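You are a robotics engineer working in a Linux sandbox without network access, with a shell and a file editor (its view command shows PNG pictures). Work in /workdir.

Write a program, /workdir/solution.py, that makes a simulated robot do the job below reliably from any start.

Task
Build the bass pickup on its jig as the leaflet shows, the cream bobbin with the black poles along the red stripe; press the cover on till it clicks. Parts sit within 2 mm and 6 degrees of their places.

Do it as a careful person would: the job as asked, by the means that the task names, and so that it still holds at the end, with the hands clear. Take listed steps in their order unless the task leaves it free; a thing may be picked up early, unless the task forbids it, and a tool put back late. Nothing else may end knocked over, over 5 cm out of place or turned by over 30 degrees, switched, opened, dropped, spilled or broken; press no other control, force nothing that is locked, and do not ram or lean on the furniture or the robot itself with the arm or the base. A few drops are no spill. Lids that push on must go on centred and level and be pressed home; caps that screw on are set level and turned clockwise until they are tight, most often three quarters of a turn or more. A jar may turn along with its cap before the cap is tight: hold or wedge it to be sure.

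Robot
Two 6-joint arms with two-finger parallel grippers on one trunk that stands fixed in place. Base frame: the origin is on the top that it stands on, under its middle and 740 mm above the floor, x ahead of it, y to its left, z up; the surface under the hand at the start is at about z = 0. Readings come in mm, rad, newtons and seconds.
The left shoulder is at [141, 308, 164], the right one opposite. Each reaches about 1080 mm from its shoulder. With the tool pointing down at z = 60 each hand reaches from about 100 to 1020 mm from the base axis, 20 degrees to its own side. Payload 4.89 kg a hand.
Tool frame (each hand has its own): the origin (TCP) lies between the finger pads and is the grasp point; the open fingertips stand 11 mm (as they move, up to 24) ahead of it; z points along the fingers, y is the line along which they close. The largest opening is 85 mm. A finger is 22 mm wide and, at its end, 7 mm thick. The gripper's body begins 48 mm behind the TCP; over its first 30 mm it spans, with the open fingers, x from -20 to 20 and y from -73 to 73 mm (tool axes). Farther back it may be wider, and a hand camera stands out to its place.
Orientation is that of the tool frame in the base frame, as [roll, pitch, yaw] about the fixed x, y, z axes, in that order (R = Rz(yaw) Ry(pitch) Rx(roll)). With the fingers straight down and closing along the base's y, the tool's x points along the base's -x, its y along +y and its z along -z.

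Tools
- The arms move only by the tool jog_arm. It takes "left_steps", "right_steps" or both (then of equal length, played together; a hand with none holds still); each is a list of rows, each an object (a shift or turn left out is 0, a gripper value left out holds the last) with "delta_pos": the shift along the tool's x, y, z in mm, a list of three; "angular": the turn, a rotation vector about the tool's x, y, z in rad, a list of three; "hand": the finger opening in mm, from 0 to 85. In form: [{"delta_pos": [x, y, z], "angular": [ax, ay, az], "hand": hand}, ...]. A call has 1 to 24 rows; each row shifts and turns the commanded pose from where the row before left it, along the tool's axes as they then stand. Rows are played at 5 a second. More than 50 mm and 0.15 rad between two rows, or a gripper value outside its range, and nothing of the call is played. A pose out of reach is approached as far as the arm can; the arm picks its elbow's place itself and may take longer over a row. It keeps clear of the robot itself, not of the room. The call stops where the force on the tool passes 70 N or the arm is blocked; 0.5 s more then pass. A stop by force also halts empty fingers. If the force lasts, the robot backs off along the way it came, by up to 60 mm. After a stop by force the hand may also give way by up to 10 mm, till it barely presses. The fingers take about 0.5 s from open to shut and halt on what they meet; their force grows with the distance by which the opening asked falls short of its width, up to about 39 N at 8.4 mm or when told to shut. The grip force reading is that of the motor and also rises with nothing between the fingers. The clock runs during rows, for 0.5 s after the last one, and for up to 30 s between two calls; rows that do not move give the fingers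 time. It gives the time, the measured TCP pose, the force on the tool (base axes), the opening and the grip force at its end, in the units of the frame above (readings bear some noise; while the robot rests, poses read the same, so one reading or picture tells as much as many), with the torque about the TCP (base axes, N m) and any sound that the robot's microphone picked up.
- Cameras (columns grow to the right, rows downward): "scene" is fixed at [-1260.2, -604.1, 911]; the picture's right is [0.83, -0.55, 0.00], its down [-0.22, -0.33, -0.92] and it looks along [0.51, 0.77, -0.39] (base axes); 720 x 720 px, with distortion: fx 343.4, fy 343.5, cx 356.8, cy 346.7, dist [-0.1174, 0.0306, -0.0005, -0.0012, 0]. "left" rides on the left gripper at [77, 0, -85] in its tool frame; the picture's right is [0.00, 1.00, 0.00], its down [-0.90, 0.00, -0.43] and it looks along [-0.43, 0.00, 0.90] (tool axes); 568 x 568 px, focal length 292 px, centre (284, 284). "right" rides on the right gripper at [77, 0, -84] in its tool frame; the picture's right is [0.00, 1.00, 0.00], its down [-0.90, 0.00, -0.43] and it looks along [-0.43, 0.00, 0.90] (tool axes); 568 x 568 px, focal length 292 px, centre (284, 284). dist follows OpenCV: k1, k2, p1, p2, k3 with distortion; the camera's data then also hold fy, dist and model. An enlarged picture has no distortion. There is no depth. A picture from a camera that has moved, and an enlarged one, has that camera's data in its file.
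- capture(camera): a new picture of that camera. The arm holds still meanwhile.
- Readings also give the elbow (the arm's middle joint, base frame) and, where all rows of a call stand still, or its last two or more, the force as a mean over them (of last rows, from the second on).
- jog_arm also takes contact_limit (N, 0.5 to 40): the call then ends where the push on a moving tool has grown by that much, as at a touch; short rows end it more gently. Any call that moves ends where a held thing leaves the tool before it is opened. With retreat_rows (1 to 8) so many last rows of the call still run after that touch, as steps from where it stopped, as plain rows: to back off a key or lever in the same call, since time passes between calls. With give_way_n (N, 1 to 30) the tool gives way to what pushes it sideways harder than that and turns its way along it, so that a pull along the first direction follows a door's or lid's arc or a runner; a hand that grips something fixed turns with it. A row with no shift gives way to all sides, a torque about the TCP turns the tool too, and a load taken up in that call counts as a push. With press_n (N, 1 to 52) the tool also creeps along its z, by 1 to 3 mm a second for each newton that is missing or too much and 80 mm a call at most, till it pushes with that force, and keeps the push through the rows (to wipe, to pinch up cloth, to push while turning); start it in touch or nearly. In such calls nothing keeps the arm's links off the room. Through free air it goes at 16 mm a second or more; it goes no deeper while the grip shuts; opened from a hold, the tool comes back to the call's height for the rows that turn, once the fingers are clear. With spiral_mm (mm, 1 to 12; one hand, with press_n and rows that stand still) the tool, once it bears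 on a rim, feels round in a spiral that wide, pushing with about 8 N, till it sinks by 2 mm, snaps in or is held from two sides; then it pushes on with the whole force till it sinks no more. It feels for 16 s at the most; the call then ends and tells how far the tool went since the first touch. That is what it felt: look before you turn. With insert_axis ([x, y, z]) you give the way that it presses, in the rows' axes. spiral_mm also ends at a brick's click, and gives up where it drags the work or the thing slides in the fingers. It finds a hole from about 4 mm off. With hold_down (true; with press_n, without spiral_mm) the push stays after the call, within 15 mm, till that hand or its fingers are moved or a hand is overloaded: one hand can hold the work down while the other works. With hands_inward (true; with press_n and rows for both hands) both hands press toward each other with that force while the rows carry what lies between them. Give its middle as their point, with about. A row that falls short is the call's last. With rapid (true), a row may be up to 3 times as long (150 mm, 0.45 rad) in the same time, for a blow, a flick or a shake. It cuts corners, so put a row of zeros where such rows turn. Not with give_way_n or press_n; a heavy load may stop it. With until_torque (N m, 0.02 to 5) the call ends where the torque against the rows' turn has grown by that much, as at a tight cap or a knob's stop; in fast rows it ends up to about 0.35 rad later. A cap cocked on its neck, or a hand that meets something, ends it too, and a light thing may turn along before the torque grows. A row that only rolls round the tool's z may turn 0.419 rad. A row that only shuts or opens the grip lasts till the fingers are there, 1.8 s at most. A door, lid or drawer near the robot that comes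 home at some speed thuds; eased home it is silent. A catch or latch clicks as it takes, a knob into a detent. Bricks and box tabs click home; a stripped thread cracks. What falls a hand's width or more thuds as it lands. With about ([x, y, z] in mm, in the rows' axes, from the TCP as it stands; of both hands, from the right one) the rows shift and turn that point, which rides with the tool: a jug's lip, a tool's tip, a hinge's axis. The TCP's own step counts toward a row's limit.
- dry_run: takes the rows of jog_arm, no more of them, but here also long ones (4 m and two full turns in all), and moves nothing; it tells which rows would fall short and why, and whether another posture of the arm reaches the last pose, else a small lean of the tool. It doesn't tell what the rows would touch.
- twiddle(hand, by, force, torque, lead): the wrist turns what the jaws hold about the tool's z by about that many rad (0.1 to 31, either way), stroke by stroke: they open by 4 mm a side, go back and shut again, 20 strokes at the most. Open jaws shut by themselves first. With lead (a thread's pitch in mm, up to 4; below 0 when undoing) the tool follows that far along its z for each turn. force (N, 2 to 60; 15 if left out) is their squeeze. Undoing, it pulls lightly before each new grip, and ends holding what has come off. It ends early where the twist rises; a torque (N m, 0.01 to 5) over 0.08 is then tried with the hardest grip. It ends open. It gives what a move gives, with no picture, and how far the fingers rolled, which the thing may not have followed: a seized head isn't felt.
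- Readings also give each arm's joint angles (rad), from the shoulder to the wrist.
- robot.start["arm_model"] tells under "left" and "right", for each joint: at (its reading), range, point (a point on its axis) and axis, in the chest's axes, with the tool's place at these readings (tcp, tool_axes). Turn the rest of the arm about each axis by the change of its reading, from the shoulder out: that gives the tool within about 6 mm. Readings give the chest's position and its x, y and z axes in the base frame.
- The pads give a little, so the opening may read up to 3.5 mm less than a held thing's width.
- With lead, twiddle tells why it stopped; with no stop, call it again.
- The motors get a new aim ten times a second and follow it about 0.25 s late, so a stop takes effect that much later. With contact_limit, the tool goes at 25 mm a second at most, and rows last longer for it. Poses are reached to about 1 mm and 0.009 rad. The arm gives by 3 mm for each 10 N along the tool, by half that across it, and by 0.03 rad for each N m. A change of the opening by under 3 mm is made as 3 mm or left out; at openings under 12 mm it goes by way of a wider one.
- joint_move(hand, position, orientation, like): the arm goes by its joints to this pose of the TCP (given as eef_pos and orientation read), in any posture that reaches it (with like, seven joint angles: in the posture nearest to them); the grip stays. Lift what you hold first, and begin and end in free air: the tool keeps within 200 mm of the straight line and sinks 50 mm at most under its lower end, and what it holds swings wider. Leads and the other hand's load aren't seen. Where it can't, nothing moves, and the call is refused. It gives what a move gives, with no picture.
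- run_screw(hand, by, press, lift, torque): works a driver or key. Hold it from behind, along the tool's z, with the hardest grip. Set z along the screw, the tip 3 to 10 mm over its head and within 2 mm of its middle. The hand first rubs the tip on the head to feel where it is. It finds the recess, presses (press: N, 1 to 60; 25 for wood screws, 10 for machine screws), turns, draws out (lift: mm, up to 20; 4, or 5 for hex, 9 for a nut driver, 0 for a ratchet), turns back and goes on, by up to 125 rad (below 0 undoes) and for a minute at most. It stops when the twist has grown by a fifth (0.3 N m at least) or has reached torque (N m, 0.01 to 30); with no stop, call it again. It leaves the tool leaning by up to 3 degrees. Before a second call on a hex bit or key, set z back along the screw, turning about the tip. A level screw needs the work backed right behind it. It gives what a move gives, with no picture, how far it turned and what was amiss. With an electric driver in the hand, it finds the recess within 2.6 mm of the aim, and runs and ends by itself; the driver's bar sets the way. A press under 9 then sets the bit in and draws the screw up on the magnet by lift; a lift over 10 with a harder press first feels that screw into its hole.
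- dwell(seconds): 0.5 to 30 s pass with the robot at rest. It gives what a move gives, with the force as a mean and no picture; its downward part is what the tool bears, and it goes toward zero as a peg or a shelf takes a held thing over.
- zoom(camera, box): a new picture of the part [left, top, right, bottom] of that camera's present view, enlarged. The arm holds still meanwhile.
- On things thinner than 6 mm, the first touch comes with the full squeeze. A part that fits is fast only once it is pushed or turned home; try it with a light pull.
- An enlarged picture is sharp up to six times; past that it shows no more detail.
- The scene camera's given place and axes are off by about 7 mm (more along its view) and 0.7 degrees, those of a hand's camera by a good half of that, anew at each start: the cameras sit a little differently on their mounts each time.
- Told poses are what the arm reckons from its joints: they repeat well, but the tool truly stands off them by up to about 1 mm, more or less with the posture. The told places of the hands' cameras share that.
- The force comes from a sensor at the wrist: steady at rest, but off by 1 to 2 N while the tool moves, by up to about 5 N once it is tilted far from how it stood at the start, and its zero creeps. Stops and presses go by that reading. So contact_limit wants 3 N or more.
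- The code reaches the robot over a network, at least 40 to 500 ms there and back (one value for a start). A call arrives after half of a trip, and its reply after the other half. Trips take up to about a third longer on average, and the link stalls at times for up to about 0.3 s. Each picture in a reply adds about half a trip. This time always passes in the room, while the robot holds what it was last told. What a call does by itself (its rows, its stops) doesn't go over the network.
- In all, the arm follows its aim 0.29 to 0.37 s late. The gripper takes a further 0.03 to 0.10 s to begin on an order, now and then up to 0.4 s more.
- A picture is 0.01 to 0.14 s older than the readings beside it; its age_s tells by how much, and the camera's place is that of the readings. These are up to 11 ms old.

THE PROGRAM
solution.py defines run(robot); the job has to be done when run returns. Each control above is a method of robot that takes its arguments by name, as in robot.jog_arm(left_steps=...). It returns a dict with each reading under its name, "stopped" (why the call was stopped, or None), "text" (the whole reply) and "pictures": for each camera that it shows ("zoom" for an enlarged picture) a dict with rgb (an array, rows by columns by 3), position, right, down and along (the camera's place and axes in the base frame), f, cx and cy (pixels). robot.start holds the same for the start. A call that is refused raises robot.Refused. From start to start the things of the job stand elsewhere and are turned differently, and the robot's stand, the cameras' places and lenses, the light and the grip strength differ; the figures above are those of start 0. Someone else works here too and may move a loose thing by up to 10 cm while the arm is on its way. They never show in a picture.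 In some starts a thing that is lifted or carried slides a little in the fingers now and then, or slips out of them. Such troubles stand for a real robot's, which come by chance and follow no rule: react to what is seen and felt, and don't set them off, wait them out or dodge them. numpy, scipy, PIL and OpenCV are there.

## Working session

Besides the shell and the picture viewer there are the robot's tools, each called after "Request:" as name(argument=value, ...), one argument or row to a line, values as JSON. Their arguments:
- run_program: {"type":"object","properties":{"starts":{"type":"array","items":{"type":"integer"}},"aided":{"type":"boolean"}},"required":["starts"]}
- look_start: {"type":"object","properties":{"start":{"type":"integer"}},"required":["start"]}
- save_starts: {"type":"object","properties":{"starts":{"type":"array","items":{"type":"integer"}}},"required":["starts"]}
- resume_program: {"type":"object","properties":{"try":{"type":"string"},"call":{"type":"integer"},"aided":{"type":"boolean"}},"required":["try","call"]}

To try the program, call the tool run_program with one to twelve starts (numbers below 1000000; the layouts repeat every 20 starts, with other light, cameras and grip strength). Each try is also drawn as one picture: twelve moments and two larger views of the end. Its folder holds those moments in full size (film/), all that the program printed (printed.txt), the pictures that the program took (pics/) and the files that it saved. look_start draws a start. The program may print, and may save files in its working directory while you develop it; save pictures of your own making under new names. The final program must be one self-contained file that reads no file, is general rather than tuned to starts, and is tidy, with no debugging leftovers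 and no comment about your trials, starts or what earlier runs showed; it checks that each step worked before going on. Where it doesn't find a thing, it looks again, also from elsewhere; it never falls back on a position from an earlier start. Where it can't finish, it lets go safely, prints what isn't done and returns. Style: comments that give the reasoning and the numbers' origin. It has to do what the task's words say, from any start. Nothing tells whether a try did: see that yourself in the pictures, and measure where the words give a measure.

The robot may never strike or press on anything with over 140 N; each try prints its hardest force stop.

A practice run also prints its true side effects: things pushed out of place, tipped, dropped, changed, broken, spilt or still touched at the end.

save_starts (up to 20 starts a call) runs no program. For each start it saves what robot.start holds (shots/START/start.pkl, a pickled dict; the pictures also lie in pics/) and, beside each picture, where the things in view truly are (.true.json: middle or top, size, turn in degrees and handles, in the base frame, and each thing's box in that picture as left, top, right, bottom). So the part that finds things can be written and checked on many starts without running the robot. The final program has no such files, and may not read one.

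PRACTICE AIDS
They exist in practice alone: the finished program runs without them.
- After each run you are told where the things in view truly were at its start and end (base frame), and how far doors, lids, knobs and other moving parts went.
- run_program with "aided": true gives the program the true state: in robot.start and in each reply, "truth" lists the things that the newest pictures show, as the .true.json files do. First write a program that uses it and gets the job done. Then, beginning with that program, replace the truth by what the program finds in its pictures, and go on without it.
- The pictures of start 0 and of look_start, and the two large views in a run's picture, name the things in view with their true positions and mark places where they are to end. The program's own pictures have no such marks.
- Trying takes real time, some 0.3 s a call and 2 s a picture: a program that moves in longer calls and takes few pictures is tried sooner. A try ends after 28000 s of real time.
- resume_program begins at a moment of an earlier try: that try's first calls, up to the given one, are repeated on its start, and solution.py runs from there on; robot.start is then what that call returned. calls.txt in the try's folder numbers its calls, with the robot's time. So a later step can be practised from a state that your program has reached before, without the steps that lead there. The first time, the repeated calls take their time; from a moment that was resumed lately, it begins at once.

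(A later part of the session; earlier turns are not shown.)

```bash
cd /workdir && cat x_dev.py x_e1.py; cat runs/011_start26/printed.txt; ls runs/011_start26 runs/011_start26/pics
```

```text
# ---- dev only
import pickle
np.set_printoptions(precision=2, suppress=True, linewidth=170)
LOG = []
class Spy:
    def __init__(s, robot):
        s.r = robot; s.start = robot.start; s.Refused = robot.Refused; s.truth = {}; s.pic = None; s.n = 0; s.last = robot.start
    def __getattr__(s, k):
        f = getattr(s.r, k)
        def g(**kw):
            r = f(**kw); s.n += 1
            if k in ('jog_arm', 'dwell'): s.last = r
            if k in ('zoom', 'capture'):
                h = kw['camera']; p = dict(r['pictures']['zoom' if k == 'zoom' else h]); t = r.get('truth')
                t = t['things'] if isinstance(t, dict) else t
                p.update(hand=h, eef=s.last.get(h + '_eef_pos'), ori=s.last.get(h + '_orientation'), opening=s.last.get(h + '_opening'), truth=t, tag=TAG[0], call=s.n)
                LOG.append(p); s.things = t
            return r
        return g
TAG = ['']
def save(): pickle.dump(LOG, open('log.pkl', 'wb'))
def six(p):
    return np.r_[p.p, np.degrees(Rotation.from_matrix(p.R).as_euler('ZYX'))]
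def info(job):
    LOG.append(dict(tag='info', cal={a.side: dict(correction=a.correction, jig=(a.jig.p, a.jig.R), mount=(a.mount.p, a.mount.R), bias=a.bias) for a in job.arms if hasattr(a, 'jig')})); save()
def say(r, h):
    print('   ', r['clock'], r[h+'_eef_pos'], r[h+'_force'], r[h+'_opening'], r['stopped'], [l for l in r['text'].split('\n') if not any(l.startswith(k) for k in ('left', 'right', 'clock', 'chest', 'head pan', 'stopped'))])
def tr(robot, *names):
    for t in robot.things or []:
        if any(n in t['name'] for n in names): print('    truth', t['name'], t['centre'], t['yaw'], t['tilt'], t['foot_top_z'])
def run(robot):
    robot = Spy(robot)
    job = Job(robot); job.set_up()
    try:
        arm = job.arms[0]; job.calibrate(arm)
        arm.move(Pose.of(job.jig.p[0] + 60, job.jig.p[1], HIGH), opening=0); job.scan(arm, poles=False)
        job.survey(arm)
        print([(t.kind.name, t.light) for t in job.loose])
        def place(thing, seat, entry):
            TAG[0] = 'pick'
            arm, held = job.pick(thing)
            TAG[0] = 'held'
            v = arm.look(arm.pose @ held @ [0, 0, 8], 130)
            p = refine([v], thing.kind.edges, v.hand @ held, [2, 2, 1, .01, .03, .03], 2.0); h1 = v.hand.inverse() @ p
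            print('held', six(held), six(h1), support(v, thing.kind.edges, p))
            held = h1
            seat = min((seat, seat @ Pose.of(yaw=math.pi)), key=lambda s: abs(wrap((s @ held.inverse()).yaw - arm.heading(s.p))))
            goal = seat @ held.inverse()
            arm.move(*job.travel(arm, goal.shifted([0, 0, entry + 4]), height=arm.aim[2]))
            v = arm.look(arm.pose @ held @ [0, 0, 8], 130)
            p = refine([v], thing.kind.edges, v.hand @ held, [2, 2, 1, .01, .03, .03], 1.0); held = v.hand.inverse() @ p
            print('held', six(held), 'off', six(seat.inverse() @ p))
            arm.move(arm.aimed.shifted((seat.p - p.p) * [1, 1, 0]))
            print('off', six(seat.inverse() @ arm.pose @ held))
            arm.move(arm.aimed.shifted([0, 0, -entry - 6]), step=1.5, contact_limit=4); say(arm.reading, arm.side)
            print('off', six(seat.inverse() @ arm.pose @ held))
            if (seat.inverse() @ arm.pose @ held).p[2] > 1:
                arm.play([{}] * 3, press_n=10, spiral_mm=3); say(arm.reading, arm.side); arm.aim = arm.state(arm.pose)
                print('off', six(seat.inverse() @ arm.pose @ held))
            arm.look(seat @ [0, 0, 8], 130); tr(robot, thing.kind.name)
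            arm.grip(thing.kind.size[1] + 8); arm.move(arm.aimed.shifted([0, 0, 30]))
            TAG[0] = 'set'
            v = arm.look(seat @ [0, 0, 8], 140); tr(robot, thing.kind.name)
            sc, thing.pose = find_flat(v, thing.kind, seat, 3, .035); print('set', sc, six(job.jig.inverse() @ thing.pose))
            job.loose.remove(thing); job.built.append(thing)
        get = lambda k, l=None: [t for t in job.loose if t.kind is k and (l is None or t.light == l)][0]
        bp = get(BASEPLATE); place(bp, job.jig, 8)
        base = Pose.of(*bp.pose.p[:2], JIG_TOP, job.jig.yaw + wrap(bp.pose.yaw - job.jig.yaw, math.pi))
        place(get(COIL, True), base @ Pose.of(0, -ROW, WALL), 7)
        place(get(COIL, False), base @ Pose.of(0, ROW, WALL), 7)
    finally:
        info(job)
cover 0.84 0.95 [ 439.18 -176.48    8.55   23.56    0.19    0.23]
baseplate 0.55 0.93 [409.03 126.61  15.26  90.2   -1.21  -1.25]
bobbin 0.91 0.97 [388.43 -29.23   8.64  86.92   0.21  -0.62]
bobbin 0.68 0.93 [465.5  -78.45   7.3   71.08   0.25   1.1 ]
pole 0.80 0.81 [ 352.63 -185.09   17.5     0.      0.01    0.  ] None
pole 0.80 0.77 [208.4   47.21  17.5   -0.     0.01   0.01] 0.7989975810050964
pole 0.66 0.83 [337.04  82.92  17.5   -0.     0.     0.01] 0.19223731756210327
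pole 0.55 0.53 [ 319.98 -297.79    8.5     0.      0.      0.01] 0.8292850255966187
pole 0.49 0.54 [ 441.23 -292.92    8.5    -0.      0.01    0.01] 0.8175038695335388
pole 0.43 0.18 [197.96  61.94  13.75  89.53  90.     0.88] 0.8880762457847595
pole 0.40 0.33 [228.52  61.36  17.5   -0.     0.    -0.  ] 0.8390318155288696
pole 0.39 0.09 [348.57  95.42  13.75  22.78  90.     0.03] 1.0221946239471436
pole 0.31 0.35 [225.54  74.28  17.5    0.     0.01   0.01] 0.8250508904457092
pole 0.66 0.84 [203.9  119.34  17.5    0.     0.01   0.01] 0.18332383036613464
pole 0.49 0.40 [225.82  73.89  17.5   -0.     0.     0.  ] 0.7990753054618835
pole 0.31 0.24 [197.41 149.65  13.75  90.2   90.     0.35] 0.8723352551460266
[('cover', None), ('baseplate', None), ('bobbin', np.True_), ('bobbin', np.False_), ('pole', None), ('pole', np.True_), ('pole', np.False_), ('pole', np.True_), ('pole', np.True_), ('pole', np.False_)]
grasp right [408.52 126.11  38.68  90.2   -1.21  -1.25] 0.0
 again baseplate 0.89 [409.41 125.93  16.74  90.03  -0.5    0.36] [ 0.38 -0.68  1.47 -0.17  0.71  1.61]
 again baseplate 0.77 [409.41 125.97  14.29  90.31   1.41   2.  ] [ 0.    0.05 -2.44  0.28  1.91  1.64]
down True [-0.19  0.19  0.96 -0.03 -0.04 -0.3 ]
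grip 49.2
held [  0.17  -0.06 -24.39   0.03   0.04   0.3 ] [ -0.38   0.14 -22.41  -0.13  -1.78   0.03] 0.9523809523809523
held [ -0.28   0.19 -22.56  -0.01  -1.69  -1.01] off [ 0.25  0.22 11.92  0.36  0.15 -1.07]
off [-0.1   0.1  11.83  0.35  0.2  -1.1 ]
    71.9 [304.6, -29.7, 54.7] [0.1, 0.3, -0.4] 49.2 stopped in row 8 (right hand): the force on the tool changed by as much as was asked; the commanded pose now lies on the row's line, as far along as the tool got []
off [-0.33 -0.25  3.63  0.35  0.02 -1.21]
    89.6 [302.9, -34.7, 50.5] [0.0, -1.8, 8.9] 49.5 None ['the right tool went since the first touch: [-1.8, -5.0, -0.1]']
off [-5.2   1.62 -0.58 -3.32 -0.26 -0.92]
    truth brass baseplate [303.0, -35.0, 34.0] -93.0 1 [29.0, 39.0]
    truth brass baseplate [303.0, -35.0, 34.0] -93.0 0 [29.0, 38.0]
set 0.8028169014084507 [  5.14  -1.86  -0.92 177.33   1.03  -0.67]
grasp right [388.08 -29.09  41.68  86.92   0.21  -0.62] 0.0
 again bobbin 0.98 [389.17 -29.14   9.61  86.95   0.4    0.43] [0.74 0.09 0.97 0.03 0.19 1.04]
 again bobbin 0.98 [389.69 -29.     9.32  86.94   0.1   -0.14] [ 0.51  0.14 -0.29 -0.01 -0.3  -0.56]
down True [ 0.4   0.56 -0.09  0.24  0.18  0.17]
grip 20.8
held [ -0.29  -0.65 -32.95  -0.24  -0.18  -0.17] [ -0.89  -0.06 -32.9   -0.29  -0.15  -0.09] 0.9142857142857143
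held [ -1.31  -0.48 -32.56   0.04   0.76  -0.08] off [ 0.08 -2.61 31.43  0.53  0.99  0.18]
off [ 0.39 -0.97 31.32  0.49  0.99  0.01]
    107.2 [290.3, -33.9, 81.8] [0.0, -1.1, 1.0] 0.0 None []
off [-0.45 -0.1  18.72  0.49  0.99  0.01]
    126.3 [293.8, -36.4, 55.9] [1.5, 3.8, 7.3] 0.0 None ['the right tool went since the first touch: [3.1, -2.9, 0.1]']
off [-2.65 -3.9  -7.19  1.    0.76 -0.29]
    truth cream wound bobbin [362.0, -31.0, 16.0] -93.0 0 [9.0, 22.0]
    truth black wound bobbin [467.0, -79.0, 16.0] 71.0 0 [9.0, 22.0]
    truth cream wound bobbin [362.0, -31.0, 16.0] -93.0 0 [9.0, 22.0]
    truth black wound bobbin [467.0, -79.0, 16.0] 71.0 0 [9.0, 22.0]
set 0.5463917525773195 [ -4.28 -17.63  -7.   177.27  -3.49   0.26]
grasp right [463.55 -86.09  40.37  71.08   0.25   1.1 ] 2.0
 again bobbin 0.98 [466.32 -77.44   8.42  71.18  -0.07   0.78] [ 0.82  1.01  1.12  0.1  -0.32 -0.32]
 again bobbin 0.98 [467.34 -77.34   7.9   71.13  -0.52  -0.36] [ 1.02  0.1  -0.53 -0.04 -0.45 -1.14]
down True [ 0.68 -0.1   0.3  -0.05 -0.11 -0.08]
grip 20.8
held [  7.28   0.06 -33.46   0.05   0.11   0.08] [  7.05   0.06 -32.99   0.15  -0.26   0.22] 0.9272727272727272
held [  7.35  -0.04 -33.36  -0.02  -0.35   0.2 ] off [ 0.45 -0.35 10.66  0.06  0.12  0.18]
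off [ 0.3  -0.45 10.55  0.03  0.17  0.11]
    144.5 [314.2, -42.8, 70.0] [-0.4, -0.5, 0.8] 20.8 stopped in row 6 (right hand): the force on the tool changed by as much as was asked; the commanded pose now lies on the row's line, as far along as the tool got []
off [ 0.3  -0.45  6.05  0.03  0.17  0.11]
    154.8 [313.8, -40.1, 63.5] [-0.3, -0.7, 1.3] 20.8 stopped in row 3 (right hand): it sank and bears again, or is held from two sides; the commanded pose is now the measured one ['the right tool went since the first touch: [-0.6, 2.7, -6.1]']
off [ 2.88 -0.02 -0.47  0.6   0.34 -0.18]
    truth cream wound bobbin [362.0, -31.0, 16.0] -93.0 0 [9.0, 22.0]
    truth black wound bobbin [314.0, -34.0, 39.0] 88.0 0 [32.0, 45.0]
    truth cream wound bobbin [362.0, -31.0, 16.0] -93.0 0 [9.0, 22.0]
    truth black wound bobbin [315.0, -34.0, 39.0] 88.0 0 [32.0, 45.0]
set 0.975 [  3.08   9.6    2.32 177.67  -0.39   0.39]
runs/011_start26:
calls.txt
film
film.png
log.pkl
pics
printed.txt
solution.py

runs/011_start26/pics:
000_left.json
000_left.png
000_right.json
000_right.png
000_scene.json
000_scene.png
006_right.json
006_right.png
010_zoom.json
010_zoom.png
013_zoom.json
013_zoom.png
017_zoom.json
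017_zoom.png
021_zoom.json
021_zoom.png
024_zoom.json
024_zoom.png
031_right.json
031_right.png
032_zoom.json
032_zoom.png
033_zoom.json
033_zoom.png
034_zoom.json
034_zoom.png
035_zoom.json
035_zoom.png
038_right.json
038_right.png
039_zoom.json
039_zoom.png
040_zoom.json
040_zoom.png
041_zoom.json
041_zoom.png
042_zoom.json
042_zoom.png
043_zoom.json
043_zoom.png
044_zoom.json
044_zoom.png
045_zoom.json
045_zoom.png
046_zoom.json
046_zoom.png
047_zoom.json
047_zoom.png
048_zoom.json
048_zoom.png
049_zoom.json
049_zoom.png
052_right.json
052_right.png
053_zoom.json
053_zoom.png
054_zoom.json
054_zoom.png
055_zoom.json
055_zoom.png
056_zoom.json
056_zoom.png
057_zoom.json
057_zoom.png
061_zoom.json
061_zoom.png
063_zoom.json
063_zoom.png
069_zoom.json
069_zoom.png
071_zoom.json
071_zoom.png
077_zoom.json
077_zoom.png
080_zoom.json
080_zoom.png
084_zoom.json
084_zoom.png
086_zoom.json
086_zoom.png
092_zoom.json
092_zoom.png
094_zoom.json
094_zoom.png
100_zoom.json
100_zoom.png
103_zoom.json
103_zoom.png
106_zoom.json
106_zoom.png
109_zoom.json
109_zoom.png
114_zoom.json
114_zoom.png
117_zoom.json
117_zoom.png
122_zoom.json
122_zoom.png
125_zoom.json
125_zoom.png
```

View /workdir/runs/011_start26/film.png

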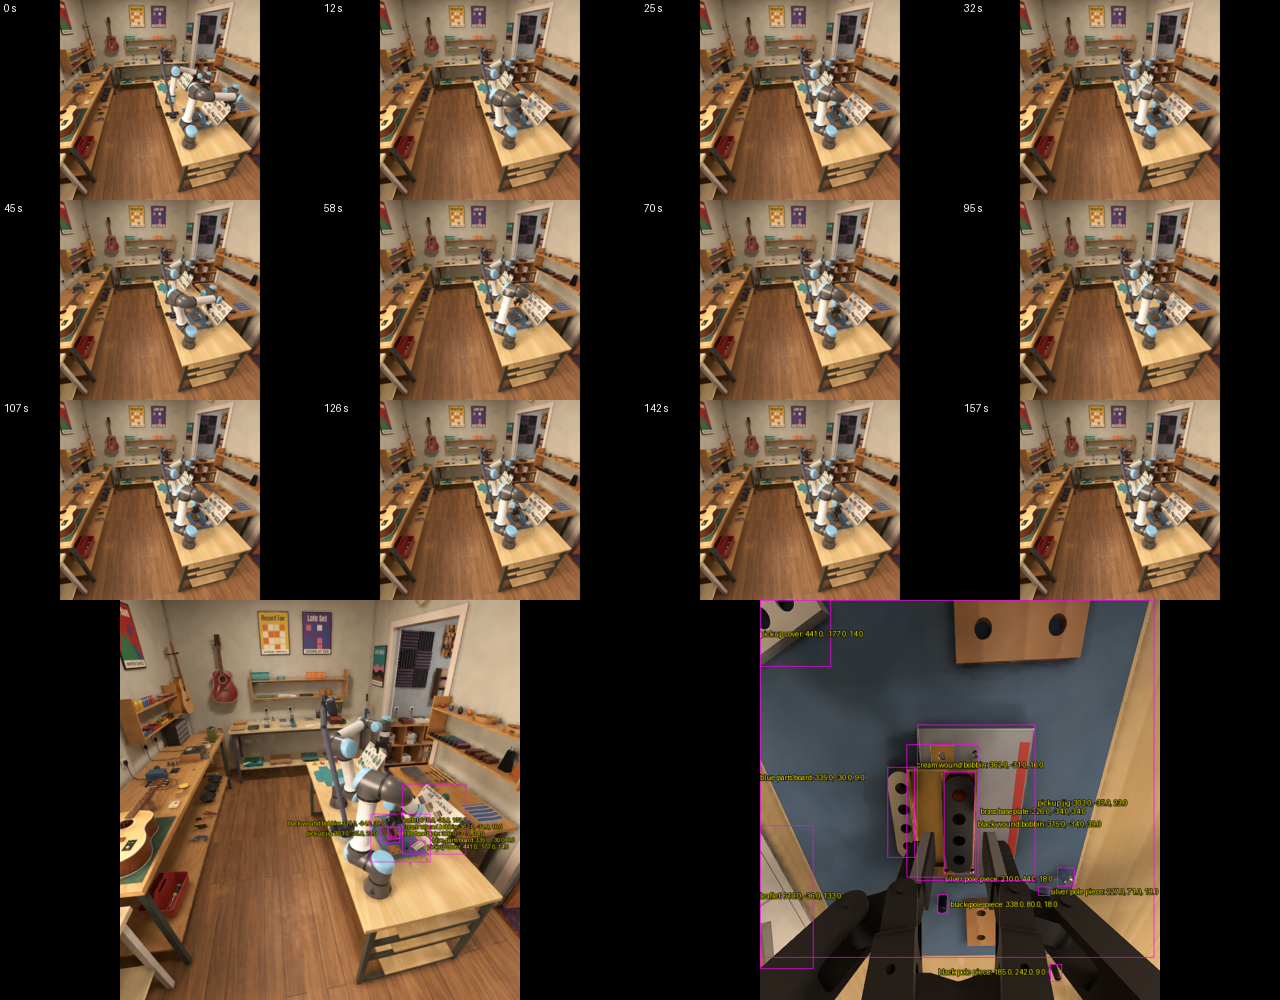

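```bash
cd /workdir && cat mont.py; sed -n 58,130p runs/011_start26/calls.txt | cut -c1-230; python3 mont.py m1.png 4 400 runs/011_start26/pics/{063,069,071,077,080,084,086,092,094,100,103,114}_zoom.png
```

```text
import sys
from PIL import Image, ImageDraw
def mont(files,out,cols,size):
    rows=(len(files)+cols-1)//cols
    W=Image.new('RGB',(cols*size,rows*size))
    for i,f in enumerate(files):
        im=Image.open(f).convert('RGB'); k=size/max(im.size); im=im.resize((int(im.size[0]*k),int(im.size[1]*k)),Image.LANCZOS)
        ImageDraw.Draw(im).text((3,3),'/'.join(f.split('/')[-3:]),fill=(255,255,0))
        W.paste(im,((i%cols)*size,(i//cols)*size))
    W.save(out)
if __name__=='__main__':
    mont(sys.argv[4:],sys.argv[1],int(sys.argv[2]),int(sys.argv[3]))
58 65.9 s jog_arm
59 66.1 s zoom
60 68.4 s jog_arm
61 68.5 s zoom
62 69.6 s jog_arm
63 71.9 s jog_arm
64 89.6 s jog_arm
65 89.8 s zoom
66 91.9 s jog_arm
67 92.8 s jog_arm
68 93.0 s zoom
69 93.4 s dry_run
70 95.0 s jog_arm
71 95.1 s zoom
72 96.3 s jog_arm
73 96.5 s zoom
74 97.7 s jog_arm
75 99.1 s jog_arm
76 100.3 s jog_arm
77 101.6 s jog_arm
78 101.8 s zoom
79 103.4 s jog_arm
80 103.5 s zoom
81 104.6 s jog_arm
82 107.2 s jog_arm
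83 126.3 s jog_arm
84 126.5 s zoom
85 129.2 s jog_arm
86 130.2 s jog_arm
87 130.3 s zoom
88 130.7 s dry_run
89 132.7 s jog_arm
90 132.8 s zoom
91 134.0 s jog_arm
92 134.2 s zoom
93 135.4 s jog_arm
94 136.8 s jog_arm
95 137.9 s jog_arm
96 139.3 s jog_arm
97 139.4 s zoom
98 141.5 s jog_arm
99 141.7 s zoom
100 142.7 s jog_arm
101 144.5 s jog_arm
102 154.8 s jog_arm
103 154.9 s zoom
104 156.2 s jog_arm
105 157.2 s jog_arm
106 157.3 s zoom
```

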